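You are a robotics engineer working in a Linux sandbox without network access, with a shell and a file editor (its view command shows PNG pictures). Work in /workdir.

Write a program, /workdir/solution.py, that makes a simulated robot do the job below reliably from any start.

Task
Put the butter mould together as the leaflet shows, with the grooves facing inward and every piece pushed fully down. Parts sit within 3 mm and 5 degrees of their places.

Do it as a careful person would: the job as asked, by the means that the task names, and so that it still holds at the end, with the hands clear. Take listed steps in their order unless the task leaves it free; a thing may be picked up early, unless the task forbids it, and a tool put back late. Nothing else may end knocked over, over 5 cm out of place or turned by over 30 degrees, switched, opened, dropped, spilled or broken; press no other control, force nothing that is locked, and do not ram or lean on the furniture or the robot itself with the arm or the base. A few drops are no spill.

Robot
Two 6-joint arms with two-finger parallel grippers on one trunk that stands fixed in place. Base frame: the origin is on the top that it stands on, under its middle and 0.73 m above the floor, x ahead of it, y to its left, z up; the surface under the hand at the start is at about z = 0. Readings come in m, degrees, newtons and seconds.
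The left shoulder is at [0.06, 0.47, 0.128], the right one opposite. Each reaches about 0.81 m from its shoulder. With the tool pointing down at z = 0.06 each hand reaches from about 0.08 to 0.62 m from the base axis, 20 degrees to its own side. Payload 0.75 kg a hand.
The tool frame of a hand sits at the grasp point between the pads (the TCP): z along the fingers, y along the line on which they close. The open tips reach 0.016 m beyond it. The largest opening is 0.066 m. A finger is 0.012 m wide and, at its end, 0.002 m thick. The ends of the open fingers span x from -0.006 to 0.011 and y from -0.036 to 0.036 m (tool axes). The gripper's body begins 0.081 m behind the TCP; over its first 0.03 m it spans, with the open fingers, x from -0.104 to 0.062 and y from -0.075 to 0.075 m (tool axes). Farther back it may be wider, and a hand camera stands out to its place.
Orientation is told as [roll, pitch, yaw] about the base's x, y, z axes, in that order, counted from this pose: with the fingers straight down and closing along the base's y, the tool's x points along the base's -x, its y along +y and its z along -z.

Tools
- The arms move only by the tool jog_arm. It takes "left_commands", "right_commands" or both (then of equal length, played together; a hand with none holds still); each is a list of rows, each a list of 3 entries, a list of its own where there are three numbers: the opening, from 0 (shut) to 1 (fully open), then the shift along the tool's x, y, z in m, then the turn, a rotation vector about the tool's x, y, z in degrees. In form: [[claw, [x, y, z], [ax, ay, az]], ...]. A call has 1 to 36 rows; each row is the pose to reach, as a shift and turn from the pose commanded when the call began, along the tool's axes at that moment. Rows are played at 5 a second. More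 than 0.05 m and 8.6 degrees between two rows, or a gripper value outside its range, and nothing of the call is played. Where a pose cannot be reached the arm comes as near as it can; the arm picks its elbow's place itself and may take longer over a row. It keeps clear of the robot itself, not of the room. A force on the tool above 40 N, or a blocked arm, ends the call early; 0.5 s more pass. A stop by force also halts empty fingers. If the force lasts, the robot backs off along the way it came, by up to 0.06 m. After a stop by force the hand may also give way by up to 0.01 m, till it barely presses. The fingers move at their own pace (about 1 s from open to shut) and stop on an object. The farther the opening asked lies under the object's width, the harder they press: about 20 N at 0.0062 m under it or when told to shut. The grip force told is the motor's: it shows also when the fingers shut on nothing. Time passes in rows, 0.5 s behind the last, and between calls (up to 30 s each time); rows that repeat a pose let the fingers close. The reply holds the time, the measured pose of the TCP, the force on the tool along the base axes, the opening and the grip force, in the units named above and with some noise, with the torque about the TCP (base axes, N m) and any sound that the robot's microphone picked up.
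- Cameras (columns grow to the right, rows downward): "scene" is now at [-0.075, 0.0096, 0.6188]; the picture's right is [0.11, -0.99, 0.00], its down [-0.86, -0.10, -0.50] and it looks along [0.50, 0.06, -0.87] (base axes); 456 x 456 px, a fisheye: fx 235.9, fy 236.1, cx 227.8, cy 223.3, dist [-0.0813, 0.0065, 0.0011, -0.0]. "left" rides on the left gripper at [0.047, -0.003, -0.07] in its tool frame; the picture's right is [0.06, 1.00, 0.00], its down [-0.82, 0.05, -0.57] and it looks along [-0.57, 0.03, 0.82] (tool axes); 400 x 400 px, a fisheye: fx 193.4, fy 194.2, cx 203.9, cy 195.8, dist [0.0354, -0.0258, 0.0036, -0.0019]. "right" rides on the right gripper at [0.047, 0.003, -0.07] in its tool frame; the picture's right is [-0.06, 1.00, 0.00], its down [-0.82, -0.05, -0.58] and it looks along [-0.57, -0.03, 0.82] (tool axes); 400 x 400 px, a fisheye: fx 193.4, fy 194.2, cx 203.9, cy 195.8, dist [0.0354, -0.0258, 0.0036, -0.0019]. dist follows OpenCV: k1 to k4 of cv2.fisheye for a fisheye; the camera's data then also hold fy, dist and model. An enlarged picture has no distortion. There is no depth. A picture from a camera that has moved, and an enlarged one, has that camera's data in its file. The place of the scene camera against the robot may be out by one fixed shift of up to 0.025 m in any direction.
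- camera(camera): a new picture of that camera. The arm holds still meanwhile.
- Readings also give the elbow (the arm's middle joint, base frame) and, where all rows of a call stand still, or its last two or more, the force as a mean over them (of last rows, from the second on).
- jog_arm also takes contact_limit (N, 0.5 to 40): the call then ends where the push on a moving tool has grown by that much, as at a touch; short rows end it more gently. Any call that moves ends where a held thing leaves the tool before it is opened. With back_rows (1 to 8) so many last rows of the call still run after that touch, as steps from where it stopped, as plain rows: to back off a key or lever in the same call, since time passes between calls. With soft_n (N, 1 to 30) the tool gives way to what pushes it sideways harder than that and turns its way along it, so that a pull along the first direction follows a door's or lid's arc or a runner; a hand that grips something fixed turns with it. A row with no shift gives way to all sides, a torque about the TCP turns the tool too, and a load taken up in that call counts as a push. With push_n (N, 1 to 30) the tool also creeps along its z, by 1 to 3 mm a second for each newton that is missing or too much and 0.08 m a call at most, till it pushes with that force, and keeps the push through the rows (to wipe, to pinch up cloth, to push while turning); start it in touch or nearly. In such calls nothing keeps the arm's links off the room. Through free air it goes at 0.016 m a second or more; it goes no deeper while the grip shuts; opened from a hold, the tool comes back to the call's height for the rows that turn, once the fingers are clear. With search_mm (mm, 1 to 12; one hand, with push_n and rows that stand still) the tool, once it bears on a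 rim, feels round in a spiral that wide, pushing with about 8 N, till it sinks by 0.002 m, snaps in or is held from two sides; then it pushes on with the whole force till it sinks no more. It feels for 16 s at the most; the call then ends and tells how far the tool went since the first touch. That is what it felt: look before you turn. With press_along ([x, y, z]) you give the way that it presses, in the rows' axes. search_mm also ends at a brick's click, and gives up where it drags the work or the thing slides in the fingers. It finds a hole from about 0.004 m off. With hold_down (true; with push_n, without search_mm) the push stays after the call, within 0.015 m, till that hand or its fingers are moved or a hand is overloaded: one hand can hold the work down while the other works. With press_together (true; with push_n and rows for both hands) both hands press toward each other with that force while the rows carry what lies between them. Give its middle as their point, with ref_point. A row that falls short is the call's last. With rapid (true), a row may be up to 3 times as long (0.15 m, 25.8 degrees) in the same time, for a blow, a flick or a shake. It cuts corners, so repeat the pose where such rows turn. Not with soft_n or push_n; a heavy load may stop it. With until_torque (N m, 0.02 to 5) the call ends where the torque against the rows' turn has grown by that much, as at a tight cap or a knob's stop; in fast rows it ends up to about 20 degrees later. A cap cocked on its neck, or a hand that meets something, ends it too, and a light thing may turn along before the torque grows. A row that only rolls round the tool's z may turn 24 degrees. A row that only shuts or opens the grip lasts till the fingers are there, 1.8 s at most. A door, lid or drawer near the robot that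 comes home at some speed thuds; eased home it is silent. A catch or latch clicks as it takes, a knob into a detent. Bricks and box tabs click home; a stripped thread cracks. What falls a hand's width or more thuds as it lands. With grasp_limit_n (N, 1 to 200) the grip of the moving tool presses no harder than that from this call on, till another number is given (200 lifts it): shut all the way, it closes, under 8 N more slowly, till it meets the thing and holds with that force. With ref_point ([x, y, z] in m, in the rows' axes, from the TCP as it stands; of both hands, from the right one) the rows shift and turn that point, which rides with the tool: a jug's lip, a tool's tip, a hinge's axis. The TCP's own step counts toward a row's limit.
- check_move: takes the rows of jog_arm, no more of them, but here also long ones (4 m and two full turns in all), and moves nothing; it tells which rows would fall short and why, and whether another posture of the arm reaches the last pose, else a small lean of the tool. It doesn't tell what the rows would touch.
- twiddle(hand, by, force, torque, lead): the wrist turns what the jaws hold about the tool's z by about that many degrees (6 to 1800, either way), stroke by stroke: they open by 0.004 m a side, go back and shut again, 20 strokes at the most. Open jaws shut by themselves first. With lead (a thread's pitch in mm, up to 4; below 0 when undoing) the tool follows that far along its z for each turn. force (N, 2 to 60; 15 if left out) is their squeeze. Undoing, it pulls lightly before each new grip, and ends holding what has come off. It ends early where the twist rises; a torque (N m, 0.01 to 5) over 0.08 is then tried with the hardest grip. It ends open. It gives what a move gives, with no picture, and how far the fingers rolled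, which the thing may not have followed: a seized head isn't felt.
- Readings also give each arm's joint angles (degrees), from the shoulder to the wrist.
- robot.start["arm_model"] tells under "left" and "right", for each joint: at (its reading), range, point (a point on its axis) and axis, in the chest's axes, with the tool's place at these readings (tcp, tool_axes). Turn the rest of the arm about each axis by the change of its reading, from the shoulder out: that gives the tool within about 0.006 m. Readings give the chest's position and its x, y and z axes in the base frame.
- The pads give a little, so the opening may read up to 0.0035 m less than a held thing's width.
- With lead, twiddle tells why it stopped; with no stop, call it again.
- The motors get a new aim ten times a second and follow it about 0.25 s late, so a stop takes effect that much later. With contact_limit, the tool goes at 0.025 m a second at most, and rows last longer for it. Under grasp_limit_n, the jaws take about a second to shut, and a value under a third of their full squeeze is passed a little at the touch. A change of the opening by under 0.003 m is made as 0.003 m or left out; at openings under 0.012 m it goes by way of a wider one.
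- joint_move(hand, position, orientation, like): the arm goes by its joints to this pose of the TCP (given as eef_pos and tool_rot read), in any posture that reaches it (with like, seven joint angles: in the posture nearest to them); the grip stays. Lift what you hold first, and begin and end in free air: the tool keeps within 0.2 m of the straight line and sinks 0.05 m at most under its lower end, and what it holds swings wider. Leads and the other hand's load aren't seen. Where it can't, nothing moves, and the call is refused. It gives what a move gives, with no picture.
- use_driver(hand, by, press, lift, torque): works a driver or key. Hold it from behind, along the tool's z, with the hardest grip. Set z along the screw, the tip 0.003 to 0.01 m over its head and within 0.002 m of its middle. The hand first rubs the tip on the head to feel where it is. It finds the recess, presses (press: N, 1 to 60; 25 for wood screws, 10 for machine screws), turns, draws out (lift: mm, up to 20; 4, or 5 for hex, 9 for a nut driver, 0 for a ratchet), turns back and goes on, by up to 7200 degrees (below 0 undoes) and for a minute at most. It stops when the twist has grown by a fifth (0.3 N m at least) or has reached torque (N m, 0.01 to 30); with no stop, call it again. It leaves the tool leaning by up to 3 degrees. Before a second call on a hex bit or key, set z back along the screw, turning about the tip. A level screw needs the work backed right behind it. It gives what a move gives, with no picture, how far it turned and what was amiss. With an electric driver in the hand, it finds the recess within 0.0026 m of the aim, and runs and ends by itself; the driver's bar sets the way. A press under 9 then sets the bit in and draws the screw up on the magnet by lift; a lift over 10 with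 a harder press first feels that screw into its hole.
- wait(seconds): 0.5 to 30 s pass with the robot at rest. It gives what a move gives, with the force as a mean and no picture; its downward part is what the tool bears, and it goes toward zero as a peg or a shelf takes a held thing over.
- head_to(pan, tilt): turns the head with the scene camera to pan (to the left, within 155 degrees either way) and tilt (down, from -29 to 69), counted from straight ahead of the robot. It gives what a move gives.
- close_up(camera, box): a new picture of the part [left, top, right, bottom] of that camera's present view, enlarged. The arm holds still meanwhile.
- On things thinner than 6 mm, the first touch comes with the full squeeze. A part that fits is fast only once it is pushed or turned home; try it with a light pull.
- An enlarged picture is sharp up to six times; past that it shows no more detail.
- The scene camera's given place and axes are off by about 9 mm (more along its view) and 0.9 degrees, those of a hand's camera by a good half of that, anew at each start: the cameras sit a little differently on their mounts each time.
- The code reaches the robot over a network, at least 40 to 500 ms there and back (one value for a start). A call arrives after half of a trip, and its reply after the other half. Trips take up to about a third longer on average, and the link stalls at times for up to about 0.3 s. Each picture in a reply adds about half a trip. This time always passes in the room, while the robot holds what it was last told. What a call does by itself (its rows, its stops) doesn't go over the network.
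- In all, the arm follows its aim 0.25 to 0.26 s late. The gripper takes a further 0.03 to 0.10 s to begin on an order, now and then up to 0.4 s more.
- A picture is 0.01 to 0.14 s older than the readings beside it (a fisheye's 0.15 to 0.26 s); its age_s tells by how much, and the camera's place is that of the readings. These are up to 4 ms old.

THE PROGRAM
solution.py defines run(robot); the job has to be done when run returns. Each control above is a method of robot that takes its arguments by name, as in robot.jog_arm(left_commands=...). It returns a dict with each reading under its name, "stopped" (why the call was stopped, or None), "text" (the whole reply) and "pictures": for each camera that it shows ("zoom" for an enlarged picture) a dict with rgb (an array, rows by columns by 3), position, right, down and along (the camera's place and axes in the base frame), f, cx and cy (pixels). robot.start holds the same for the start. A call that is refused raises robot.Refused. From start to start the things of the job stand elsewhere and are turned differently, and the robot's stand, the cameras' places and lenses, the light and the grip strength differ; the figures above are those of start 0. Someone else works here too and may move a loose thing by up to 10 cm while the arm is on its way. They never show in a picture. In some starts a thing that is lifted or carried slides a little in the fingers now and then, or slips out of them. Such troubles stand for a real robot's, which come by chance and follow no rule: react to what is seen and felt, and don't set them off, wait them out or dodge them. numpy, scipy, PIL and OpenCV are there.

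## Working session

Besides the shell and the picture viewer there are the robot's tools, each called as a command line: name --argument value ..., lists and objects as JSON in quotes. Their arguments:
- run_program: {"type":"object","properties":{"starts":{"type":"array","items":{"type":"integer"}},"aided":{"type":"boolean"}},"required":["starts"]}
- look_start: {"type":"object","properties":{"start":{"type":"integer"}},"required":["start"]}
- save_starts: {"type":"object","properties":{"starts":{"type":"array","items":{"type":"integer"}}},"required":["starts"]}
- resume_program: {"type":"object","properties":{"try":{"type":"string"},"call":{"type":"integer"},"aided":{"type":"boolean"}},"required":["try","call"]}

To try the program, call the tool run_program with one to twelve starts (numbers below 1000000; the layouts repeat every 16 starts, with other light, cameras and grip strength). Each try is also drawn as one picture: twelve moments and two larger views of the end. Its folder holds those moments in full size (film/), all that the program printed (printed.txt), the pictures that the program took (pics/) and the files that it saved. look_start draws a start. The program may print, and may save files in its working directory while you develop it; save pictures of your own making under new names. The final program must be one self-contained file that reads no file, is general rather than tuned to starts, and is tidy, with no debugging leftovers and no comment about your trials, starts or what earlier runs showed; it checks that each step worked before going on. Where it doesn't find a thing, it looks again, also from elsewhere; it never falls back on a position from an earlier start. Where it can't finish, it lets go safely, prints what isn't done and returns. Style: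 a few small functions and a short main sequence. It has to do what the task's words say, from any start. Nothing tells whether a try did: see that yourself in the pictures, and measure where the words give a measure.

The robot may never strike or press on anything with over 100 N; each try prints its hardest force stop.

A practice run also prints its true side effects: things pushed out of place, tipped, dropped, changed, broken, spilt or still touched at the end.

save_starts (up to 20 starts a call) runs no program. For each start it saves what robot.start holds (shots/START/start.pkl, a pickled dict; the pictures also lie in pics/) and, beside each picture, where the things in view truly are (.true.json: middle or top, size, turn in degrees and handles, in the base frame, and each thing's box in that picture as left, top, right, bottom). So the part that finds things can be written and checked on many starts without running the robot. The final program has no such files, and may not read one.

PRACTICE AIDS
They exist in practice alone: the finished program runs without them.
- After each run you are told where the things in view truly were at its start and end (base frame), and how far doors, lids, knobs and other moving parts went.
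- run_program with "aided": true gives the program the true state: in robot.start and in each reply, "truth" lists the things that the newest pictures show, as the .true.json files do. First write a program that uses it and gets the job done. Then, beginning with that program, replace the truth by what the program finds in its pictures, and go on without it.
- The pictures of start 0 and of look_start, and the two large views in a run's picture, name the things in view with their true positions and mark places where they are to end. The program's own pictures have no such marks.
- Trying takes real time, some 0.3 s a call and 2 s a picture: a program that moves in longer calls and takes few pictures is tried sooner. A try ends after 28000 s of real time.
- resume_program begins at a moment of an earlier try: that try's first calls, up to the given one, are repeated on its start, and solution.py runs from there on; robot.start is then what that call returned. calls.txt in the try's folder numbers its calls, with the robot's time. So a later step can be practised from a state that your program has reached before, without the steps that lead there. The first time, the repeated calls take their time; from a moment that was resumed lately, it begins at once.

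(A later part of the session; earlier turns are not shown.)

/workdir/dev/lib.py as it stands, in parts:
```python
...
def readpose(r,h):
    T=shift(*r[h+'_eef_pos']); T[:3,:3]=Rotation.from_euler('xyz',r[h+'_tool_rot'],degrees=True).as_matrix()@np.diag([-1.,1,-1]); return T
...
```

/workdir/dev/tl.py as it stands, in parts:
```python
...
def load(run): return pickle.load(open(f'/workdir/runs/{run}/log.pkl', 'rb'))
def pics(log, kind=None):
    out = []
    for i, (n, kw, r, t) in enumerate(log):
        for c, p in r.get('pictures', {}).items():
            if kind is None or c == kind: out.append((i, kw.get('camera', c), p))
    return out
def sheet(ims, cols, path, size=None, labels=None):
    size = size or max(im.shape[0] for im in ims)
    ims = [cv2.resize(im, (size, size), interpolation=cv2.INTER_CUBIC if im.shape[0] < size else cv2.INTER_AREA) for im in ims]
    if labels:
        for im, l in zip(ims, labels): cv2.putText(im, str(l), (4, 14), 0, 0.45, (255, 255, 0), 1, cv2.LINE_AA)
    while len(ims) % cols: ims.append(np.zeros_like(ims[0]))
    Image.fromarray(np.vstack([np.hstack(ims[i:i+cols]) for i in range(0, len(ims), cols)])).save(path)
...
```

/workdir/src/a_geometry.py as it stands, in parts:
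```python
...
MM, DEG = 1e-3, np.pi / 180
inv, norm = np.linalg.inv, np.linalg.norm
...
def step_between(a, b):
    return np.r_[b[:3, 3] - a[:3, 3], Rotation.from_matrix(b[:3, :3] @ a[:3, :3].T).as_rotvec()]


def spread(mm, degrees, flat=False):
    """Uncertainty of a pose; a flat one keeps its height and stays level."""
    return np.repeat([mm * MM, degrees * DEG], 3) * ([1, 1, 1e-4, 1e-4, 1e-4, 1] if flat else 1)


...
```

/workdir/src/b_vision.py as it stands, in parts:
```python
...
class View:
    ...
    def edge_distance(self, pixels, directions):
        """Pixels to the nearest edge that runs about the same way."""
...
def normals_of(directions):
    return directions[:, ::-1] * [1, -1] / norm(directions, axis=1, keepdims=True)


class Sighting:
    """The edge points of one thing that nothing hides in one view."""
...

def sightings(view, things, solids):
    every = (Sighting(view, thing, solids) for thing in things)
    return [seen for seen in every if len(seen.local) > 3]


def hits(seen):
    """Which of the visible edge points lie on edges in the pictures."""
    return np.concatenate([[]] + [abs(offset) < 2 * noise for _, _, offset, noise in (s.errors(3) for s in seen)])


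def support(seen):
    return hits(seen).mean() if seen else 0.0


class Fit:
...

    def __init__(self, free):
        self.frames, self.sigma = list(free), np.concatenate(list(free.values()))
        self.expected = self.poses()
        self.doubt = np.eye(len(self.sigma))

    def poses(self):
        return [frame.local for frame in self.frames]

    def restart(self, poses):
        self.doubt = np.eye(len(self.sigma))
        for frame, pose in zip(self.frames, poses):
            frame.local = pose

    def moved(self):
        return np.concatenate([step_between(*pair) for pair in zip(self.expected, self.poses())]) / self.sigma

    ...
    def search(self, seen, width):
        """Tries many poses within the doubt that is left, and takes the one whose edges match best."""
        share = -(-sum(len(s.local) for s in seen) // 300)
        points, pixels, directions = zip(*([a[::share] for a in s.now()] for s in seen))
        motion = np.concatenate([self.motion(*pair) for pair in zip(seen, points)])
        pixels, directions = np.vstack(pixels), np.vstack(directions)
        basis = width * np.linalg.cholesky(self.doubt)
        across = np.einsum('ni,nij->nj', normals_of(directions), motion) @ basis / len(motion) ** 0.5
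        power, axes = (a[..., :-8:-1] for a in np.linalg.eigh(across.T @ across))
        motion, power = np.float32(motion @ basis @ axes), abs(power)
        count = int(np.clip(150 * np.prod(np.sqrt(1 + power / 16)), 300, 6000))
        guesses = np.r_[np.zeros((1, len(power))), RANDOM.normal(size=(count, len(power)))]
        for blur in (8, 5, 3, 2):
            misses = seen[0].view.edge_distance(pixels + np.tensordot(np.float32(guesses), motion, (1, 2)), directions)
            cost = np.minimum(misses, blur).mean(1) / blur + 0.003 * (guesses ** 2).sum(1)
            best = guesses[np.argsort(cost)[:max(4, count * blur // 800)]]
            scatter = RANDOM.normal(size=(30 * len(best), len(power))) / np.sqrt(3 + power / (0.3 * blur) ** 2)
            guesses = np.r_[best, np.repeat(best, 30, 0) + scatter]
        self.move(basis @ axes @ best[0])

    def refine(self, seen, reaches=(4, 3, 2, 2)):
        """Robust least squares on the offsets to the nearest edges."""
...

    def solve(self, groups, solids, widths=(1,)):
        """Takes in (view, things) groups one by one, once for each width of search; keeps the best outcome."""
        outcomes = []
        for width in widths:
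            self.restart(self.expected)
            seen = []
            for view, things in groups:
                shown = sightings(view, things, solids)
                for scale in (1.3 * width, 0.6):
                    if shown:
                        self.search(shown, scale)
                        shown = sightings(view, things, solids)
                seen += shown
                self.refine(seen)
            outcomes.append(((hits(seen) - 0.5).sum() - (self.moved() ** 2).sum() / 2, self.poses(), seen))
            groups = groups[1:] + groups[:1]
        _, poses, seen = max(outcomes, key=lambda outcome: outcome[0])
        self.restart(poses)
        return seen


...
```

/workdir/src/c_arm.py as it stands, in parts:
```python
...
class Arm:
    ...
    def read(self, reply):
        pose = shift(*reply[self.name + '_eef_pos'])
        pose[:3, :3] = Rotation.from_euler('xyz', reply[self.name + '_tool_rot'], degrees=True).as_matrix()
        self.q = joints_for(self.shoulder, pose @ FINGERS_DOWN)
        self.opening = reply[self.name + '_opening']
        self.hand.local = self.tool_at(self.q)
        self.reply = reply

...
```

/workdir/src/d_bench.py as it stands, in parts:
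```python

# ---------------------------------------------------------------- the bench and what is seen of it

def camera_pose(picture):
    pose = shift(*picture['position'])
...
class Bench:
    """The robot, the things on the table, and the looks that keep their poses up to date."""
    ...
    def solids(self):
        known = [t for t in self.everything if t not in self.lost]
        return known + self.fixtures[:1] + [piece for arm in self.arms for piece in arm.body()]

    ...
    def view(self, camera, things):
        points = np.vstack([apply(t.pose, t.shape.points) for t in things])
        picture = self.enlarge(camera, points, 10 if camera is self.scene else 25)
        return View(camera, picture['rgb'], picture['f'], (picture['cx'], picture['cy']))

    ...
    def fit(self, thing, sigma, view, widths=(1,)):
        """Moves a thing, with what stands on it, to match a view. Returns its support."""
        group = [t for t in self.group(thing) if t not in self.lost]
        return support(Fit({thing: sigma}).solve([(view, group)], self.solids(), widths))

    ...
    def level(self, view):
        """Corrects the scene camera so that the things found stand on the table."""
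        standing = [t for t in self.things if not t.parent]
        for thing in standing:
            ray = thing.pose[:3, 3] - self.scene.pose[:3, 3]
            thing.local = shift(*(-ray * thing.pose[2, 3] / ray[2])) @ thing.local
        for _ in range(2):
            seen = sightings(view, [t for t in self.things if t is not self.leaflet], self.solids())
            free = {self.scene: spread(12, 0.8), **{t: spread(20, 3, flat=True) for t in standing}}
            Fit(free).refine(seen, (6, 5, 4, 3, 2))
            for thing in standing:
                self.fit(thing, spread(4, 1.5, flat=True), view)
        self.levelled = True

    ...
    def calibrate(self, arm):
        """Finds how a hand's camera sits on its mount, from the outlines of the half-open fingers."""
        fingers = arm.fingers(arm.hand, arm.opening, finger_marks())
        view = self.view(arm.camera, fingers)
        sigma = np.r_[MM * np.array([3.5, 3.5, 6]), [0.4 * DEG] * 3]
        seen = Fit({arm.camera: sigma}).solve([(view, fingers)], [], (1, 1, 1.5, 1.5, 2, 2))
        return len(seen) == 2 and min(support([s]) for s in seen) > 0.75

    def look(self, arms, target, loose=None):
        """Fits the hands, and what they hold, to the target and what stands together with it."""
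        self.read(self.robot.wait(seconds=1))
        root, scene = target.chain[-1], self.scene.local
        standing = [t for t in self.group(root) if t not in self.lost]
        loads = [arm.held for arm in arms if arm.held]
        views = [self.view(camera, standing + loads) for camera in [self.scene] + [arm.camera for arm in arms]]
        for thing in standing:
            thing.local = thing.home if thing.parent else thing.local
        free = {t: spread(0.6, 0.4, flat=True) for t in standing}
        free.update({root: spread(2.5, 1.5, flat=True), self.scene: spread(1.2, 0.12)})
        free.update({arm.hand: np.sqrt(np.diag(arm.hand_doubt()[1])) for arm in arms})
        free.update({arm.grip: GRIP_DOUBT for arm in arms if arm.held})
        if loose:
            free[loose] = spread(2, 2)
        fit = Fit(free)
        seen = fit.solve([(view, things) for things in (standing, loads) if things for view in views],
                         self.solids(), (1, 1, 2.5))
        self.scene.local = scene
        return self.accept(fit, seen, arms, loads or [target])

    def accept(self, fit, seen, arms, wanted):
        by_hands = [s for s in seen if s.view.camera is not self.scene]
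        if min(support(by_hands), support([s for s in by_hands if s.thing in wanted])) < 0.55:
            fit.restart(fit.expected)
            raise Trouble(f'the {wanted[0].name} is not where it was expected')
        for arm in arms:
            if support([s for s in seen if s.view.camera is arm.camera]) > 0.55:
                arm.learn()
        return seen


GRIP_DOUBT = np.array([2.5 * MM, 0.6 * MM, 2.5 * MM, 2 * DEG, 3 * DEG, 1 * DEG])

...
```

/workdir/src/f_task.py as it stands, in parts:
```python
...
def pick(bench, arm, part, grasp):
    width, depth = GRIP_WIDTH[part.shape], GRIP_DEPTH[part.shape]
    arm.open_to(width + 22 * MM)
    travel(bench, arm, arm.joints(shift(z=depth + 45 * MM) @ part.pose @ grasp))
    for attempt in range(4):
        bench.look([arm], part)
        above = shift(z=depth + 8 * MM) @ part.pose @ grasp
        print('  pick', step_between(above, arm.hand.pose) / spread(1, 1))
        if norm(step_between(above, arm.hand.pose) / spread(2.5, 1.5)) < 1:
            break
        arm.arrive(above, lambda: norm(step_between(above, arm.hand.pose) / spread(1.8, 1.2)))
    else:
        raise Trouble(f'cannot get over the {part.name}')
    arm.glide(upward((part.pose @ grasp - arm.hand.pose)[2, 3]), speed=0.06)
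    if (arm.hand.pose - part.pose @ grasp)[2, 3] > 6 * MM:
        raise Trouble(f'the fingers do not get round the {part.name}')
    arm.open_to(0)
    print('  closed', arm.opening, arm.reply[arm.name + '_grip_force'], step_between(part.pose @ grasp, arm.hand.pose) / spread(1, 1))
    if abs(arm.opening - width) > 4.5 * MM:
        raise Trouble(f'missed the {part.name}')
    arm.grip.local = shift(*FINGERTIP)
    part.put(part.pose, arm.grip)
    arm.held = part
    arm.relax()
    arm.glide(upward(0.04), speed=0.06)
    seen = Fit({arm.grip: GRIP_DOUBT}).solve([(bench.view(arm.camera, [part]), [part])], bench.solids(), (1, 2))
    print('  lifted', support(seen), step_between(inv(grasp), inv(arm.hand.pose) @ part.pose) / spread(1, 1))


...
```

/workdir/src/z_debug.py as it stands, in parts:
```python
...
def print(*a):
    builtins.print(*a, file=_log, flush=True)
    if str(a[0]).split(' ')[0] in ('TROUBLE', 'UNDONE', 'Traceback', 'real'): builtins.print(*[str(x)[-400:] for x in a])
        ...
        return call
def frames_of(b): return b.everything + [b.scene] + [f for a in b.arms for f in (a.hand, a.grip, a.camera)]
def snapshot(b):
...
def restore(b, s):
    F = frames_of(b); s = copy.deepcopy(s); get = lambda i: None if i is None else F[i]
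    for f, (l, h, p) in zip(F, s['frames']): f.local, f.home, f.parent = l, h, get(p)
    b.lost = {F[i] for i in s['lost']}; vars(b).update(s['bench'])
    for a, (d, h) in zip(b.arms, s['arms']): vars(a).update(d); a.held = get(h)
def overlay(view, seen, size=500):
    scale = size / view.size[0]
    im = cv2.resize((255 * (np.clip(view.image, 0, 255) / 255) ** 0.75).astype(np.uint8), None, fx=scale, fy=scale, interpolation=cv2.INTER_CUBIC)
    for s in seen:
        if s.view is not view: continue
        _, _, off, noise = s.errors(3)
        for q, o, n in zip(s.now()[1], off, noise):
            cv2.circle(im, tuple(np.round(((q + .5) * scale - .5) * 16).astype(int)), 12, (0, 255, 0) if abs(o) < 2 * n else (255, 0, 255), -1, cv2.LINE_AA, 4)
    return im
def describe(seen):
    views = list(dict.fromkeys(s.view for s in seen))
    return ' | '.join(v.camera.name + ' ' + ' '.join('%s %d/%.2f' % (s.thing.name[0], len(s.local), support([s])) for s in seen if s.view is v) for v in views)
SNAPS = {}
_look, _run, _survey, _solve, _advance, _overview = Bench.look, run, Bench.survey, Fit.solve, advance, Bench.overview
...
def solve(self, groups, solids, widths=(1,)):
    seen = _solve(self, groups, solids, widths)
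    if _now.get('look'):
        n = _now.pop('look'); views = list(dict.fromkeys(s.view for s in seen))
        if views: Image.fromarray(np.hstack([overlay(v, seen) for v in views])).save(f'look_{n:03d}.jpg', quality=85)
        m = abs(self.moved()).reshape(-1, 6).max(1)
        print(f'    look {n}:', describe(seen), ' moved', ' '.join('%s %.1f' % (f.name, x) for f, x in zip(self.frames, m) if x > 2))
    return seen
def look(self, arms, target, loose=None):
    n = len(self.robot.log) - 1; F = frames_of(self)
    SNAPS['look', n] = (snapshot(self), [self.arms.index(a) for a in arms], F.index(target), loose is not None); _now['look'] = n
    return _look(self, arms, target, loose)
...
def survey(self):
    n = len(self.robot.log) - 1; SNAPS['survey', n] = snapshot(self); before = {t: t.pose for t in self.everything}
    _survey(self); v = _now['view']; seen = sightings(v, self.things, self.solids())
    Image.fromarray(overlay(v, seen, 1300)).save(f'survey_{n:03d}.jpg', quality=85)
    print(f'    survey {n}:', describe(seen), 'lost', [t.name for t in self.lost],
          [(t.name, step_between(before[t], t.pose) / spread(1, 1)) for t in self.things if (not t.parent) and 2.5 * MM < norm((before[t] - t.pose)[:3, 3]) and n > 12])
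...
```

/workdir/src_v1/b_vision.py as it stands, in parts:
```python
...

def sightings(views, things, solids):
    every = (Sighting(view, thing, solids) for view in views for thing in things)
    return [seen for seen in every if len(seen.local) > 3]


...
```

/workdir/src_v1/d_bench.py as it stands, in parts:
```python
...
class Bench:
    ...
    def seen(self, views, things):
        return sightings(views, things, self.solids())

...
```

View /workdir/runs/018_start10/film.png

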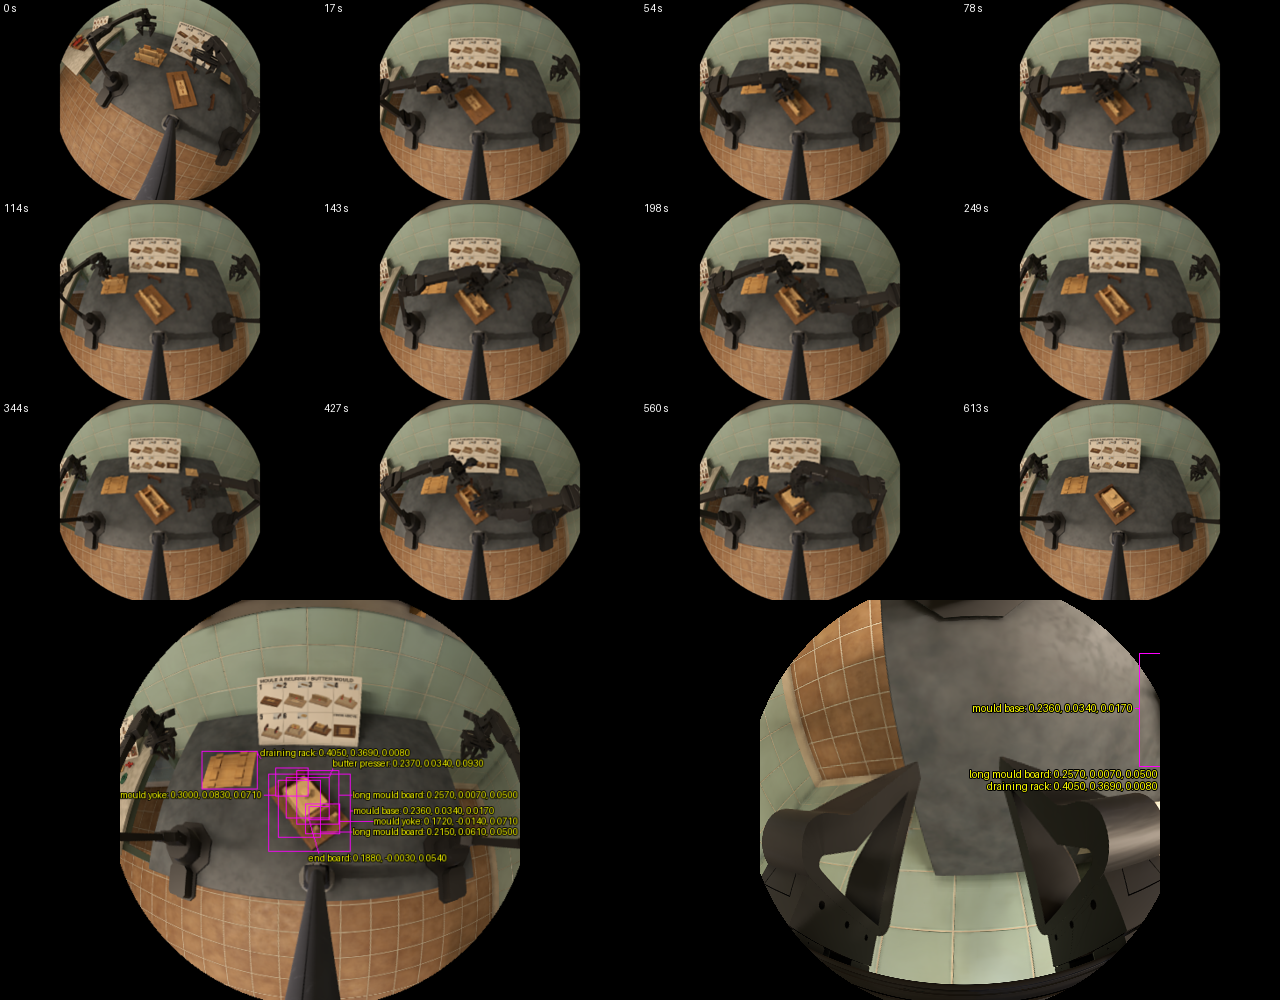

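```bash
cd /workdir/dev; cat tl.py | head -30; cat > u1.py <<'EOF'
from lib import *
for run in ('018_start11','018_start12','018_start10'):
    log=load(run); print(run)
    for i,(name,kw,r,_) in enumerate(log):
        if name=='jog_arm':
            h=list(kw)[0].split('_')[0]; rows=kw[h+'_commands']
            if rows[0][0]==0 and len(rows)==2 and log[i+2][0]=='jog_arm':
                P=[readpose(log[j][2],h) for j in (i-1,i,i+1,i+2)]
                print(i,h,' | '.join(str((step_between(a,b)/spread(1,1)).round(1)) for a,b in zip(P,P[1:])), log[i+2][2][h+'_force'])
EOF
OMP_NUM_THREADS=1 python u1.py; grep -A12 "PLAN presser" ../runs/018_start11/debug.txt | head -3; ls ../runs/018_start11/look* | tail -5
```

```text
import pickle, numpy as np, cv2
from PIL import Image
def load(run): return pickle.load(open(f'/workdir/runs/{run}/log.pkl', 'rb'))
def pics(log, kind=None):
    out = []
    for i, (n, kw, r, t) in enumerate(log):
        for c, p in r.get('pictures', {}).items():
            if kind is None or c == kind: out.append((i, kw.get('camera', c), p))
    return out
def sheet(ims, cols, path, size=None, labels=None):
    size = size or max(im.shape[0] for im in ims)
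    ims = [cv2.resize(im, (size, size), interpolation=cv2.INTER_CUBIC if im.shape[0] < size else cv2.INTER_AREA) for im in ims]
    if labels:
        for im, l in zip(ims, labels): cv2.putText(im, str(l), (4, 14), 0, 0.45, (255, 255, 0), 1, cv2.LINE_AA)
    while len(ims) % cols: ims.append(np.zeros_like(ims[0]))
    Image.fromarray(np.vstack([np.hstack(ims[i:i+cols]) for i in range(0, len(ims), cols)])).save(path)
def plot(panels, path, w=560, h=330, cols=3):
    """panels: list of (title, [ (x,y), ... ])"""
    ims=[]; col=[(0,0,220),(220,0,0),(0,150,0),(200,120,0),(150,0,150),(0,150,150)]
    for title,cur in panels:
        im=np.full((h,w,3),255,np.uint8); X=np.concatenate([c[0] for c in cur]); Y=np.concatenate([c[1] for c in cur])
        x0,x1,y0,y1=X.min(),X.max()+1e-9,Y.min(),Y.max()+1e-9
        for k,(x,y) in enumerate(cur):
            P=np.c_[45+(np.array(x)-x0)/(x1-x0)*(w-55),h-20-(np.array(y)-y0)/(y1-y0)*(h-45)].round().astype(np.int32)
            cv2.polylines(im,[P],False,col[k%6],1,cv2.LINE_AA)
            for p in P: cv2.circle(im,tuple(map(int,p)),2,col[k%6],-1)
        for s,p in [(title,(50,14)),(f'{y1:.2f}',(0,28)),(f'{y0:.2f}',(0,h-20)),(f'{x0:.2f}',(45,h-4)),(f'{x1:.2f}',(w-50,h-4))]: cv2.putText(im,s,p,0,0.45,(0,0,0),1,cv2.LINE_AA)
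        ims.append(im)
    while len(ims)%cols: ims.append(np.full((h,w,3),255,np.uint8))
    Image.fromarray(np.vstack([np.hstack(ims[i:i+cols]) for i in range(0,len(ims),cols)])).save(path)
018_start11
47 left [-0.2 -1.  -0.9 -0.2  0.1 -0.3] | [0. 0. 0. 0. 0. 0.] | [-0.4 -0.6 39.3 -0.1  0.2  0.3] [0.8, -0.5, -5.6]
101 left [-0.3 -1.2 -0.4 -0.3  0.1 -0.2] | [ 0.1 -0.1  0.   0.   0.   0. ] | [ 0.6 -0.9 38.4 -0.2 -0.  -0.2] [0.0, -0.3, -6.0]
163 left [-0.5 -0.5 -1.2 -0.  -0.1  0. ] | [0. 0. 0. 0. 0. 0.] | [ 0.   0.1 38.3 -0.  -0.1 -0.2] [-0.6, 0.7, -5.2]
239 left [-1.2 -0.9 -1.4 -0.3  0.2  0.2] | [-0.1  0.   0.   0.   0.   0. ] | [-1.1  0.2 36.9  0.2  0.5 -0.2] [-1.0, 0.8, -5.1]
305 right [ 0.1  0.1 -0.3  0.1  0.1  0. ] | [ 0.1  0.   0.   0.   0.  -0.1] | [-0.2  0.7 38.  -0.3  0.1  0.2] [0.1, 0.3, -4.3]
368 right [ 0.2 -0.4 -0.7  0.  -0.1 -0. ] | [0.  0.  0.1 0.  0.  0. ] | [ 0.5  0.9 34.8 -0.3  0.4  0.2] [0.0, -0.5, -5.0]
434 right [ 0.6 -0.2 -0.7 -0.1 -0.2 -0.2] | [-0.1  0.   0.   0.   0.   0. ] | [ 0.4 -0.4 35.5 -0.4  0.4 -0.1] [0.2, -0.6, -5.7]
018_start12
47 left [-0.6  0.8 -1.6  0.3  0.3  0. ] | [0. 0. 0. 0. 0. 0.] | [ 0.4  0.2 39.2  0.1 -0.2 -0.2] [-0.2, 0.7, -5.5]
131 left [-1.2  0.5 -2.1  0.3  0.6  0. ] | [0. 0. 0. 0. 0. 0.] | [-0.2 -0.2 37.8  0.1  0.2 -0.2] [-0.6, -0.1, -5.6]
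183 left [-0.1  0.  -0.4  0.   0.   0. ] | [0. 0. 0. 0. 0. 0.] | [-0.5 -0.6 38.  -0.1  0.3 -0.2] [-0.4, 0.2, -4.2]
246 left [-0.1  0.1 -0.4  0.1 -0.1 -0.1] | [ 0.  -0.1  0.   0.   0.   0. ] | [ 0.3 -0.6 36.7  0.1  0.4  0.2] [-0.4, -0.7, -4.3]
311 right [ 0.8 -0.6 -0.5 -0.   0.2 -0.3] | [-0.2 -0.4  0.  -0.2 -0.   0.1] | [-0.9  0.7 38.  -0.2  0.3 -0. ] [-1.0, 0.0, -4.5]
375 right [-0.5  0.5 -0.3  0.2  0.2  0.1] | [0.  0.  0.  0.  0.1 0.1] | [-1.3  0.6 40.1  0.3 -0.   0.1] [-0.7, 0.6, -3.8]
433 right [-0.5  0.  -1.3  0.   0.1 -0.1] | [-0.4  0.   0.1  0.   0.1 -0.1] | [-0.4  0.7 31.5 -0.2  0.8 -0. ] [1.0, 0.6, -5.3]
018_start10
47 left [-0.2  0.7 -1.1  0.1  0.  -0. ] | [ 0.   0.1  0.   0.1 -0.1 -0. ] | [-1.9 -0.2 36.1 -0.1  0.5  0.2] [0.0, 0.0, -6.0]
129 left [-0.5  0.5 -1.2  0.1  0.   0. ] | [ 0.   0.   0.1  0.  -0.1 -0. ] | [-0.5 -1.4 35.3 -0.1  0.9  0.1] [-0.2, -0.3, -5.3]
193 left [ 0.2  0.  -0.5  0.  -0.1 -0. ] | [0.  0.1 0.1 0.  0.  0. ] | [ 0.  -0.3 35.  -0.   0.4  0. ] [-1.3, -0.2, -4.3]
274 left [-0.1  0.4 -0.3  0.2  0.   0. ] | [0.1 0.  0.  0.  0.  0. ] | [-0.7  0.1 34.4  0.1  0.4  0.3] [-0.1, -0.2, -4.9]
338 right [ 0.8 -0.8 -0.9 -0.2 -0.   0.3] | [0. 0. 0. 0. 0. 0.] | [ 0.2  1.  38.2 -0.1  0.2 -0. ] [-0.3, 0.8, 0.9]
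360 right [ 0.3 -1.5 -0.6 -0.3 -0.2  0.1] | [ 0.  -0.5  0.  -0.2 -0.  -0. ] | [-0.1  0.2 37.8 -0.2  0.2  0. ] [-0.7, 0.3, -4.7]
431 left [-0.5  0.7 -1.8  0.2  0.1 -0. ] | [-0.2  0.4  0.1  0.1  0.1 -0. ] | [ 0.  -0.4 37.1  0.2  0.2 -0.1] [-4.3, 6.5, -4.2]
487 left [ 0.7  0.5 -1.1  0.  -0.4  0.1] | [-0.1 -0.1  0.  -0.   0.1  0. ] | [-0.3  0.6 38.9  0.   0.1  0.2] [-1.0, 0.3, -4.9]
547 right [ 0.  -0.5 -1.1  0.1  0.1 -0.2] | [0. 0. 0. 0. 0. 0.] | [-0.1  0.  31.1 -0.3  0.8 -0.1] [0.3, 1.0, -5.5]
PLAN presser right 0.52 tilt 10 [0.25 0.05 0.07]
    look 424: scene p 299/0.95 | right p 162/1.00  moved 
  pick [ 0.92 -1.79 32.69 -0.33 -0.2  -0.21]
../runs/018_start11/look_429.jpg
../runs/018_start11/look_441.jpg
../runs/018_start11/look_451.jpg
../runs/018_start11/look_465.jpg
../runs/018_start11/look_472.jpg
```

```bash
cd /workdir/dev; sed -n 1,60p ../runs/018_start11/debug.txt | grep -E "pick|closed|lifted|survey|hover|TROUBLE" | cut -c1-330; cat > u2.py <<'EOF'
from lib import *
log=load('018_start11')
P=[(i,c,p) for i,c,p in pics(log) if c=='left' and (40<i<52 or 95<i<106)]
sheet([p['rgb'] for i,c,p in P],4,'/tmp/a.png',400,[f'{i}{c}' for i,c,p in P])
print([(i,log[i][0]) for i in range(36,54)])
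EOF
python u2.py
```

```text
    survey 5: scene l 171/0.84 b 1015/0.76 r 451/0.72 l 419/0.95 l 383/0.92 p 314/0.98 y 299/0.83 y 301/0.82 e 145/0.91 e 143/0.92 lost [] []
    survey 29: scene l 171/0.84 b 1015/0.76 r 451/0.73 l 419/0.95 l 383/0.94 p 314/0.92 y 299/0.84 y 301/0.82 e 145/0.96 e 143/0.93 lost [] []
  pick [-1.55  3.65 35.81 -0.1   0.24  0.29]
  pick [-1.2  -0.64 -1.02 -0.06 -0.22 -0.35]
  closed 0.0133 24.0 [-2.42 -1.63 -0.35 -0.34 -0.07 -0.78]
  lifted 0.9157894736842105 [-1.03  6.38 -0.82 -6.09  0.36 -0.16]
  hover [-3.05 -5.85 16.1  -5.56  0.24  0.26] goal [0. 0. 0. 0. 0. 0.]
  hover [-0.25  0.47 -2.84 -0.48 -0.26 -0.18] goal [0. 0. 0. 0. 0. 0.]
    survey 83: scene l 171/0.85 b 860/0.68 r 615/0.76 l 372/0.84 l 419/0.91 p 314/0.92 y 299/0.84 y 301/0.84 e 145/0.97 e 143/0.93 lost [] []
  pick [-1.63  2.7  35.7   0.79  0.96  0.24]
  pick [-0.63 -1.22 -1.89 -0.14 -0.06  0.03]
  closed 0.0133 24.2 [-2.56 -3.47  2.56 -0.46 -0.19 -0.68]
  lifted 0.9366197183098591 [ 0.35  6.11  1.98 -5.81  0.63  0.03]
  hover [-1.32 -4.53 19.15 -5.63  0.31 -0.15] goal [ 0. -0.  0.  0.  0.  0.]
  hover [ 0.93  0.22 -0.61 -0.24 -0.   -0.08] goal [ 0.  0. -0. -0. -0. -0.]
    survey 145: scene l 171/0.83 b 620/0.82 r 876/0.72 l 372/0.82 l 272/0.94 p 314/0.91 y 299/0.83 y 301/0.85 e 171/0.92 lost ['end board'] []
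  pick [-1.85  1.23 35.62  0.93  0.54  0.2 ]
[(36, 'jog_arm'), (37, 'joint_move'), (38, 'wait'), (39, 'close_up'), (40, 'close_up'), (41, 'joint_move'), (42, 'joint_move'), (43, 'wait'), (44, 'close_up'), (45, 'close_up'), (46, 'jog_arm'), (47, 'jog_arm'), (48, 'joint_move'), (49, 'jog_arm'), (50, 'close_up'), (51, 'joint_move'), (52, 'joint_move'), (53, 'wait')]
```

View /tmp/a.png

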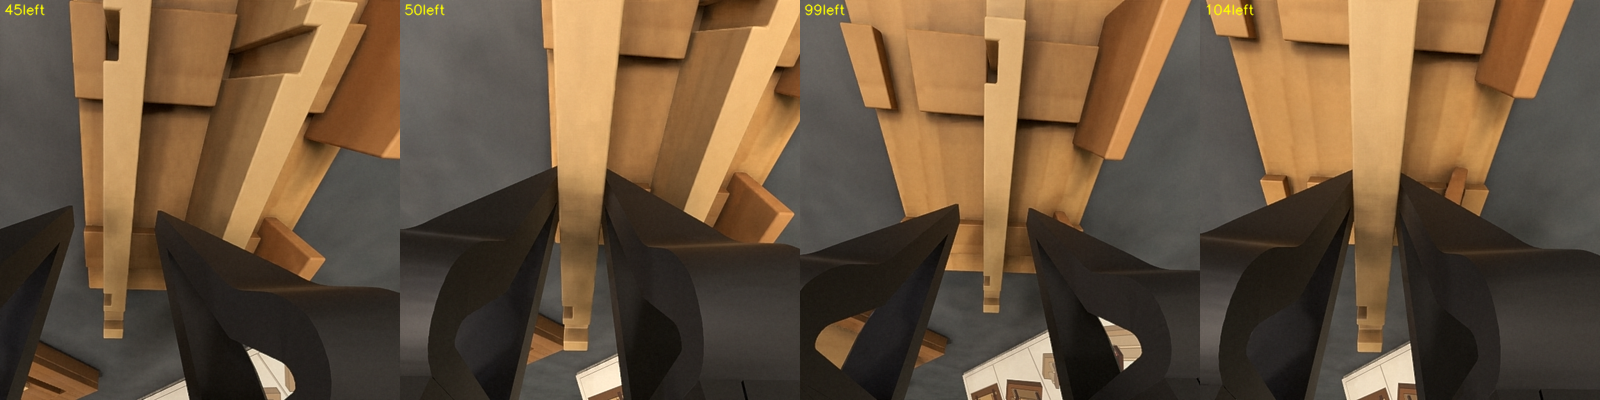

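View /workdir/runs/018_start11/look_472.jpg

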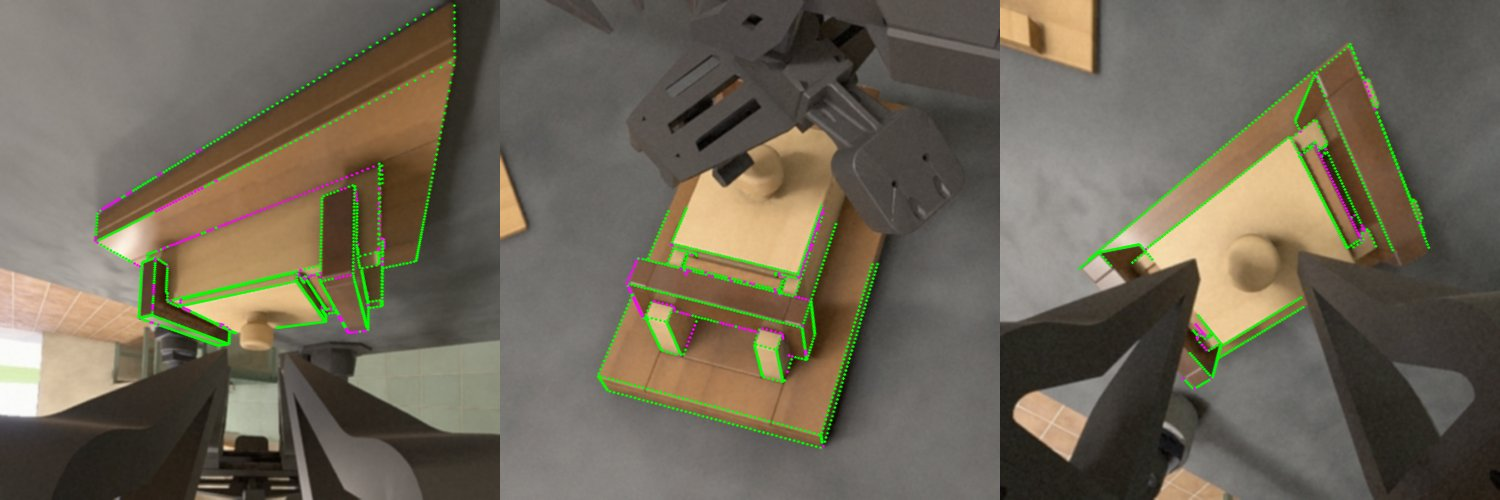

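```bash
cd /workdir; grep -B7 -A16 "TROUBLE the yoke" runs/018_start10/debug.txt | cut -c1-250; grep -A42 "PLAN presser" runs/018_start10/debug.txt | grep -v look | cut -c1-200
```

```text
   arrive 1 [ 0.32 -0.8   5.72 -0.04 -0.61 -0.03] 3.26
   arrive 2 [ 0.37  0.04  2.17 -0.31 -0.18 -0.02] 1.26
    look 426: scene y 249/0.77 | left y 111/0.94  moved 
  pick [-0.22 -1.06  0.25 -0.41 -0.   -0.33]
  closed 0.0169 28.1 [-0.75 -0.42 -0.96 -0.27  0.05 -0.06]
  lifted 0.941747572815534 [-0.64  0.36 -3.26 -0.08  0.71 -0.02]
    look 440: right b 147/0.67 l 181/0.86 l 155/0.88 y 64/0.78 e 75/0.89 e 36/0.94 y 169/0.39 | scene y 145/0.82 b 271/0.97 l 131/0.94 l 65/0.86 e 71/1.00 | left y 119/0.61 b 147/0.92 l 77/0.95 l 82/0.88 e 90/0.78 e 33/0.97  moved left hand 2.1 left 
TROUBLE the yoke is not where it was expected
advance 447
    survey 450: scene l 73/1.00 b 536/0.94 r 913/0.68 l 229/0.91 l 245/0.91 p 298/0.94 y 262/0.75 e 79/0.82 e 79/0.75 lost [] []
PLAN yoke left 0.16 tilt 11 [0.1  0.28 0.  ]
   arrive 0 [ 0.56  1.1  -0.7   0.49  0.2  -0.2 ] 0.33
  down [-0.14  0.34  2.6  -0.07  0.03 -0.18] [-0.4, 8.4, 26.3]
advance 463
    survey 464: scene l 142/0.98 b 536/0.93 r 950/0.74 l 229/0.91 l 245/0.90 p 298/0.94 y 262/0.74 y 297/0.73 e 79/0.84 e 79/0.80 lost [] [('yoke', array([-6.15,  4.31, -0.  ,  0.  ,  0.  ,  0.32]))]
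PLAN yoke left 0.16 tilt 0 [0.3  0.08 0.05]
    look 472: scene y 222/0.79 | left y 115/0.86  moved 
  pick [-2.58  3.84 36.84 -0.41  0.15  0.85]
   arrive 0 [-0.37  0.8  -0.28  0.15  0.   -0.14] 0.54
    look 477: left y 110/0.99 | scene y 161/0.82  moved 
  pick [-2.13 -0.11 -2.1   0.32  0.35  0.12]
   arrive 0 [ 0.22 -0.15 -0.27  0.22  0.09 -0.01] 0.29
    look 482: scene y 164/0.85 | left y 113/0.99  moved 
  pick [ 0.19 -0.2  -1.08  0.19  0.35  0.11]
PLAN presser right 0.46 tilt 10 [0.23 0.03 0.07]
  pick [ 0.74 -4.4  29.34 -0.04  0.72 -0.17]
   arrive 0 [ 0.34  0.1   1.43  0.04 -0.27  0.21] 0.87
  pick [ 0.44 -0.53  0.52  0.18 -0.24  0.12]
  closed 0.0283 28.3 [ 0.52 -1.08 -0.6   0.25 -0.15 -0.04]
  lifted 1.0 [-0.61 -0.07 -0.72 -0.88  0.79 -0.26]
  hover [-0.5  -1.11 18.67  1.58 -0.86 -1.52] goal [ 0.39  0.22  0.    0.   -0.   -0.  ]
   arrive 0 [-2.34 -1.16 -5.45 -0.81  0.59  0.1 ] 6.51
   arrive 1 [ 0.16 -1.65 -4.03 -0.5  -0.15  0.36] 4.01
   arrive 2 [-0.53 -1.34 -2.93 -0.4  -0.14 -0.05] 2.52
   arrive 3 [ 0.16 -1.15 -3.64 -0.22 -0.01  0.08] 2.28
   arrive 4 [ 1.26 -0.65 -1.35 -0.02  0.02  0.07] 2.45
   arrive 5 [ 0.56 -0.34 -0.74 -0.12 -0.   -0.03] 1.33
  hover [ 1.38  1.39 -0.86  0.25 -2.03 -0.2 ] goal [ 0.31 -0.    0.   -0.   -0.    0.  ]
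   arrive 0 [ 0.82 -0.64 -0.65 -0.18 -0.02 -0.  ] 2.11
   arrive 1 [ 0.12 -0.14 -0.36 -0.1   0.09  0.12] 0.56
  down [-0.2   0.45  6.26 -0.2   0.09  0.03] [-0.5, 2.6, 0.9]
  down [-0.79 -0.5   1.7  -0.46  0.45  0.  ] [0.3, 4.0, 8.6]
  seat [ 0.43  0.89  2.7   0.48 -0.56  0.02]
  hover [-0.2   0.47  2.21  1.44 -0.53 -0.78] goal [ 0.27  0.27  0.    0.   -0.   -0.  ]
   arrive 0 [-0.02 -0.27 -1.49 -0.09 -0.21 -0.05] 0.81
  down [ 0.45 -0.73  7.21 -0.11  0.16 -0.  ] [0.4, 1.8, 2.6]
  seat [ 0.82 -0.53  6.91  0.43 -0.23  0.1 ]
  hover [ 0.45 -0.84  7.27  0.35 -0.52 -0.24] goal [ 0.31  0.12  0.   -0.   -0.    0.  ]
   arrive 0 [ 0.47 -0.35  3.11  0.11  0.22 -0.33] 1.36
   arrive 1 [ 0.47  0.36  2.22  0.18 -0.24  0.16] 1.79
   arrive 2 [-0.73 -0.45  0.82  0.04  0.03  0.23] 1.89
   arrive 3 [ 0.07  0.06  0.74 -0.   -0.29 -0.24] 0.93
  down [-0.14 -0.52  5.13 -0.14  0.06 -0.14] [0.3, 1.9, 1.9]
  down [-1.04 -2.18  2.1  -0.8   0.51 -0.04] [1.6, 2.3, 12.7]
  seat [-0.03  0.13  1.75  1.47 -0.3  -0.4 ]
  released [-0.03  0.95  2.44 -0.12 -0.4  -0.2 ]
advance 624
```

View /workdir/runs/018_start10/look_440.jpg

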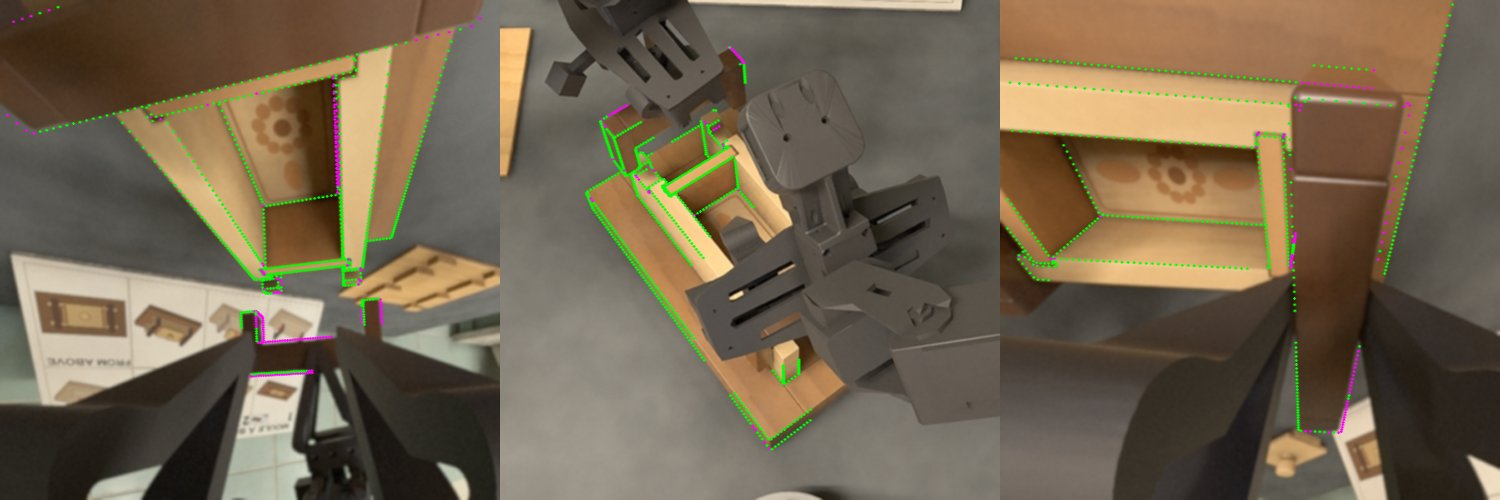

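```bash
cd /workdir/dev; cat > replay.py <<'EOF'
from lib import *
import copy, time
_dbg=open('/workdir/src/z_debug.py').read()
exec(_dbg[_dbg.index('def frames_of'):_dbg.index('def overlay')]); exec(_dbg[_dbg.index('def describe'):_dbg.index('SNAPS = {}')])
class Player:
    Refused=RuntimeError
    def __init__(s,log,n): s.start=log[0][2]; s.log=log; s.n=n
    def __getattr__(s,name):
        def call(**kw):
            s.n+=1; assert s.log[s.n][0]==name,(s.log[s.n][0],name); return s.log[s.n][2]
        return call
def snaps(run): return pickle.load(open(f'/workdir/runs/{run}/snaps.pkl','rb'))
def bench_at(log,snap,n):
    b=Bench(Player(log,n)); restore(b,snap); return b
EOF
cat > u3.py <<'EOF'
from replay import *
_acc=Bench.accept; last={}
def acc(self,fit,seen,arms,wanted):
    last['s']=support([s for s in seen if s.thing in wanted and s.view.camera is not self.scene]); last['all']=support(seen); last['p']=inv(self.base.pose)@wanted[0].pose; last['seen']=seen
    return seen
Bench.accept=acc
res={}; t=time.time()
for run in sys.argv[2:]:
    log=load(run); S=snaps(run)
    for (k,n),v in S.items():
        if k!='look' or not any(h is not None for _,h in v[0]['arms']): continue
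        out=[]
        for rep in range(2):
            b=bench_at(log,v[0],n); b.look([b.arms[i] for i in v[1]],frames_of(b)[v[2]]); out.append((last['s'],last['all'],last['p']))
        res[run,n]=out
d=np.array([abs(step_between(o[0][2],o[1][2])/spread(1,1)) for o in res.values()]); s=np.array([[x[0] for x in o] for o in res.values()])
print(len(d),'time',round((time.time()-t)/len(d)/2,2),'support',s.mean().round(3),'p10',np.percentile(s,10).round(3),'rep diff median',np.median(d,0),'p90',np.percentile(d,90,axis=0))
for (k,o),dd in zip(res.items(),d):
    if min(x[0] for x in o)<.75 or dd.max()>1.5: print(k,[round(x[0],2) for x in o],dd.round(1))
pickle.dump(res,open(sys.argv[1],'wb'))
EOF
OMP_NUM_THREADS=1 python u3.py /tmp/r0.pkl 018_start10 018_start11 018_start12
```

```text
75 time 1.45 support 0.855 p10 0.779 rep diff median [0.081 0.064 0.052 0.053 0.075 0.042] p90 [0.687 0.441 0.338 0.47  0.566 0.178]
('018_start10', 202) [np.float64(0.87), np.float64(0.83)] [1.4 0.  0.1 0.  1.6 0.2]
('018_start10', 377) [np.float64(0.67), np.float64(0.68)] [0.  0.  0.  0.  0.1 0. ]
('018_start10', 440) [np.float64(0.49), np.float64(0.49)] [0.1 0.1 0.2 0.1 0.  0.1]
('018_start10', 496) [np.float64(0.62), np.float64(0.54)] [0.4 0.7 1.9 0.5 0.2 0.1]
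('018_start10', 506) [np.float64(0.67), np.float64(0.67)] [0.1 0.  0.  0.  0.1 0. ]
('018_start12', 100) [np.float64(0.75), np.float64(0.65)] [1.7 1.1 0.7 1.  0.3 0.2]
('018_start12', 215) [np.float64(0.87), np.float64(0.83)] [0.1 1.7 0.4 1.8 0.2 0. ]
```

```bash
cd /workdir/src && cat > /workdir/dev/ed.py <<'EOF'
def sub(f, a, b, n=1):
    f = '/workdir/src/' + f; s = open(f).read(); assert s.count(a) == n, (f, a, s.count(a)); open(f, 'w').write(s.replace(a, b))
def between(f, a, b, new):
    f = '/workdir/src/' + f; s = open(f).read(); i = s.index(a); j = s.index(b, i) if b else len(s); open(f, 'w').write(s[:i] + new + s[j:])
EOF
cd /workdir/dev && python - <<'EOF'
from ed import *
sub('b_vision.py', """def sightings(view, things, solids):
    every = (Sighting(view, thing, solids) for thing in things)
""", """def sightings(views, things, solids):
    every = (Sighting(view, thing, solids) for view in views for thing in things)
""")
sub('b_vision.py', """        pixels, directions = np.vstack(pixels), np.vstack(directions)
""", """        cuts = np.cumsum([len(p) for p in pixels])[:-1]
""")
sub('b_vision.py', "normals_of(directions), motion) @ basis", "normals_of(np.vstack(directions)), motion) @ basis")
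sub('b_vision.py', """            misses = seen[0].view.edge_distance(pixels + np.tensordot(np.float32(guesses), motion, (1, 2)), directions)
""", """            shifts = np.split(np.tensordot(np.float32(guesses), motion, (1, 2)), cuts, 1)
            misses = np.hstack([s.view.edge_distance(p + d, along)
                                for s, p, d, along in zip(seen, pixels, shifts, directions)])
""")
sub('b_vision.py', "Takes in (view, things) groups", "Takes in (views, things) groups")
sub('b_vision.py', """            for view, things in groups:
                shown = sightings(view, things, solids)""", """            for views, things in groups:
                shown = sightings(views, things, solids)""")
sub('b_vision.py', """                        shown = sightings(view, things, solids)
                seen += shown""", """                        shown = sightings(views, things, solids)
                seen += shown""")
sub('d_bench.py', "solve([(view, group)]", "solve([([view], group)]")
sub('d_bench.py', "seen = sightings(view, [t", "seen = sightings([view], [t")
sub('d_bench.py', "solve([(view, fingers)]", "solve([([view], fingers)]")
sub('d_bench.py', """        seen = fit.solve([(view, things) for things in (standing, loads) if things for view in views],
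                         self.solids(), (1, 1, 2.5))""", """        seen = fit.solve([([view], standing) for view in views] + [(views, [load]) for load in loads],
                         self.solids(), (1, 2.5, 1))""")
sub('f_task.py', "solve([(bench.view(arm.camera, [part]), [part])]", "solve([([bench.view(arm.camera, [part])], [part])]")
sub('z_debug.py', "sightings(v, self.things", "sightings([v], self.things")
sub('d_bench.py', "GRIP_DOUBT = np.array([2.5 * MM, 0.6 * MM, 2.5 * MM, 2 * DEG, 3 * DEG, 1 * DEG])", "GRIP_DOUBT = np.array([3 * MM, 0.6 * MM, 4 * MM, 2 * DEG, 4 * DEG, 1 * DEG])")
EOF
OMP_NUM_THREADS=1 python u3.py /tmp/r1.pkl 018_start10 018_start11 018_start12
```

```text
75 time 1.28 support 0.853 p10 0.72 rep diff median [0.072 0.067 0.053 0.056 0.079 0.035] p90 [0.551 0.7   0.44  0.5   0.389 0.247]
('018_start10', 82) [np.float64(0.9), np.float64(0.83)] [0.1 2.  0.5 2.1 0.  0. ]
('018_start10', 223) [np.float64(0.9), np.float64(0.93)] [0.6 1.7 0.2 0.2 0.4 0.1]
('018_start10', 367) [np.float64(0.78), np.float64(0.72)] [0.2 0.  0.  0.  0.  0.4]
('018_start10', 377) [np.float64(0.67), np.float64(0.67)] [0. 0. 0. 0. 0. 0.]
('018_start10', 440) [np.float64(0.66), np.float64(0.71)] [0.3 0.3 0.6 0.2 0.  0.2]
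('018_start10', 496) [np.float64(0.62), np.float64(0.57)] [0.3 0.1 1.9 0.8 0.2 0.1]
('018_start10', 506) [np.float64(0.68), np.float64(0.68)] [0.  0.  0.  0.  0.1 0. ]
('018_start10', 613) [np.float64(0.89), np.float64(0.67)] [0.3 0.7 0.7 1.1 0.2 0.2]
('018_start11', 52) [np.float64(0.7), np.float64(0.69)] [0.8 0.5 0.4 0.1 0.2 0.1]
('018_start11', 377) [np.float64(0.85), np.float64(0.77)] [1.1 0.  1.7 0.3 1.1 0.4]
('018_start12', 54) [np.float64(0.82), np.float64(0.93)] [1.2 0.9 1.6 0.2 0.4 0.2]
('018_start12', 72) [np.float64(0.7), np.float64(0.84)] [1.6 1.3 0.8 1.1 0.4 0. ]
('018_start12', 88) [np.float64(0.7), np.float64(0.7)] [0.1 0.  0.  0.  0.  0. ]
('018_start12', 100) [np.float64(0.67), np.float64(0.77)] [1.3 0.7 0.2 0.5 0.1 0.4]
('018_start12', 215) [np.float64(0.85), np.float64(0.83)] [0.1 1.8 0.2 0.1 0.2 0.1]
```

```bash
cd /workdir/dev && python - <<'EOF'
from ed import *
between('b_vision.py', "    def __init__(self, free):", "    def moved(self):", '''    def __init__(self, free):
        self.frames, self.sigma = list(free), np.concatenate(list(free.values()))
        self.expected, self.doubt, self.seen = self.poses(), np.eye(len(self.sigma)), []

    def poses(self):
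        return [frame.local for frame in self.frames]

    def restore(self, poses):
        for frame, pose in zip(self.frames, poses):
            frame.local = pose

''')
between('b_vision.py', "    def solve(self, groups", "\n\n# ------", '''    def solve(self, groups, solids, widths=(1,)):
        """Takes in (views, things) groups one by one, once for each width of search; keeps the best outcome."""
        start, outcomes = (self.poses(), self.doubt, self.seen), []
        for width in widths:
            poses, self.doubt, seen = start
            self.restore(poses)
            for views, things in groups:
                shown = sightings(views, things, solids)
                for scale in (1.3 * width, 0.6):
                    if shown:
                        self.search(shown, scale)
                        shown = sightings(views, things, solids)
                seen = seen + shown
                self.refine(seen)
            outcomes.append(((hits(seen) - 0.5).sum() - (self.moved() ** 2).sum() / 2, self.poses(), self.doubt, seen))
            groups = groups[1:] + groups[:1]
        _, poses, self.doubt, self.seen = max(outcomes, key=lambda outcome: outcome[0])
        self.restore(poses)
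        return self.seen
''')
sub('d_bench.py', """        seen = fit.solve([([view], standing) for view in views] + [(views, [load]) for load in loads],
                         self.solids(), (1, 2.5, 1))""", """        seen = fit.solve([([view], standing) for view in views], self.solids(), (1, 1, 2.5))
        if loads:
            seen = fit.solve([(views, loads)], self.solids(), (0.5, 1, 1, 2.5))""")
sub('d_bench.py', "fit.restart(fit.expected)", "fit.restore(fit.expected)")
EOF
OMP_NUM_THREADS=1 python u3.py /tmp/r2.pkl 018_start10 018_start11 018_start12
```

```text
75 time 1.17 support 0.852 p10 0.757 rep diff median [0.027 0.062 0.03  0.039 0.037 0.024] p90 [0.321 0.311 0.295 0.298 0.275 0.177]
('018_start10', 98) [np.float64(0.92), np.float64(0.79)] [0.3 0.5 2.7 1.5 0.1 0. ]
('018_start10', 241) [np.float64(0.96), np.float64(0.95)] [0.2 2.2 0.1 0.3 0.1 0.1]
('018_start10', 367) [np.float64(0.71), np.float64(0.82)] [1.6 0.1 0.  1.  1.9 0.2]
('018_start10', 377) [np.float64(0.69), np.float64(0.69)] [0. 0. 0. 0. 0. 0.]
('018_start10', 440) [np.float64(0.62), np.float64(0.6)] [0.1 0.  0.  0.  0.2 0. ]
('018_start10', 496) [np.float64(0.63), np.float64(0.61)] [0.2 0.6 0.3 0.  0.  0.1]
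('018_start10', 506) [np.float64(0.63), np.float64(0.65)] [0.  0.1 0.3 0.1 0.1 0. ]
('018_start10', 613) [np.float64(0.85), np.float64(0.74)] [0.  0.2 0.1 0.1 0.1 0.3]
('018_start11', 387) [np.float64(0.77), np.float64(0.8)] [0.3 0.2 0.6 0.4 2.3 0.4]
('018_start12', 72) [np.float64(0.66), np.float64(0.85)] [0.3 0.1 0.9 0.  0.2 0. ]
('018_start12', 78) [np.float64(0.71), np.float64(0.73)] [0.3 0.  0.  0.1 0.  0. ]
('018_start12', 88) [np.float64(0.7), np.float64(0.68)] [0.3 0.2 0.  0.  0.1 0.2]
```

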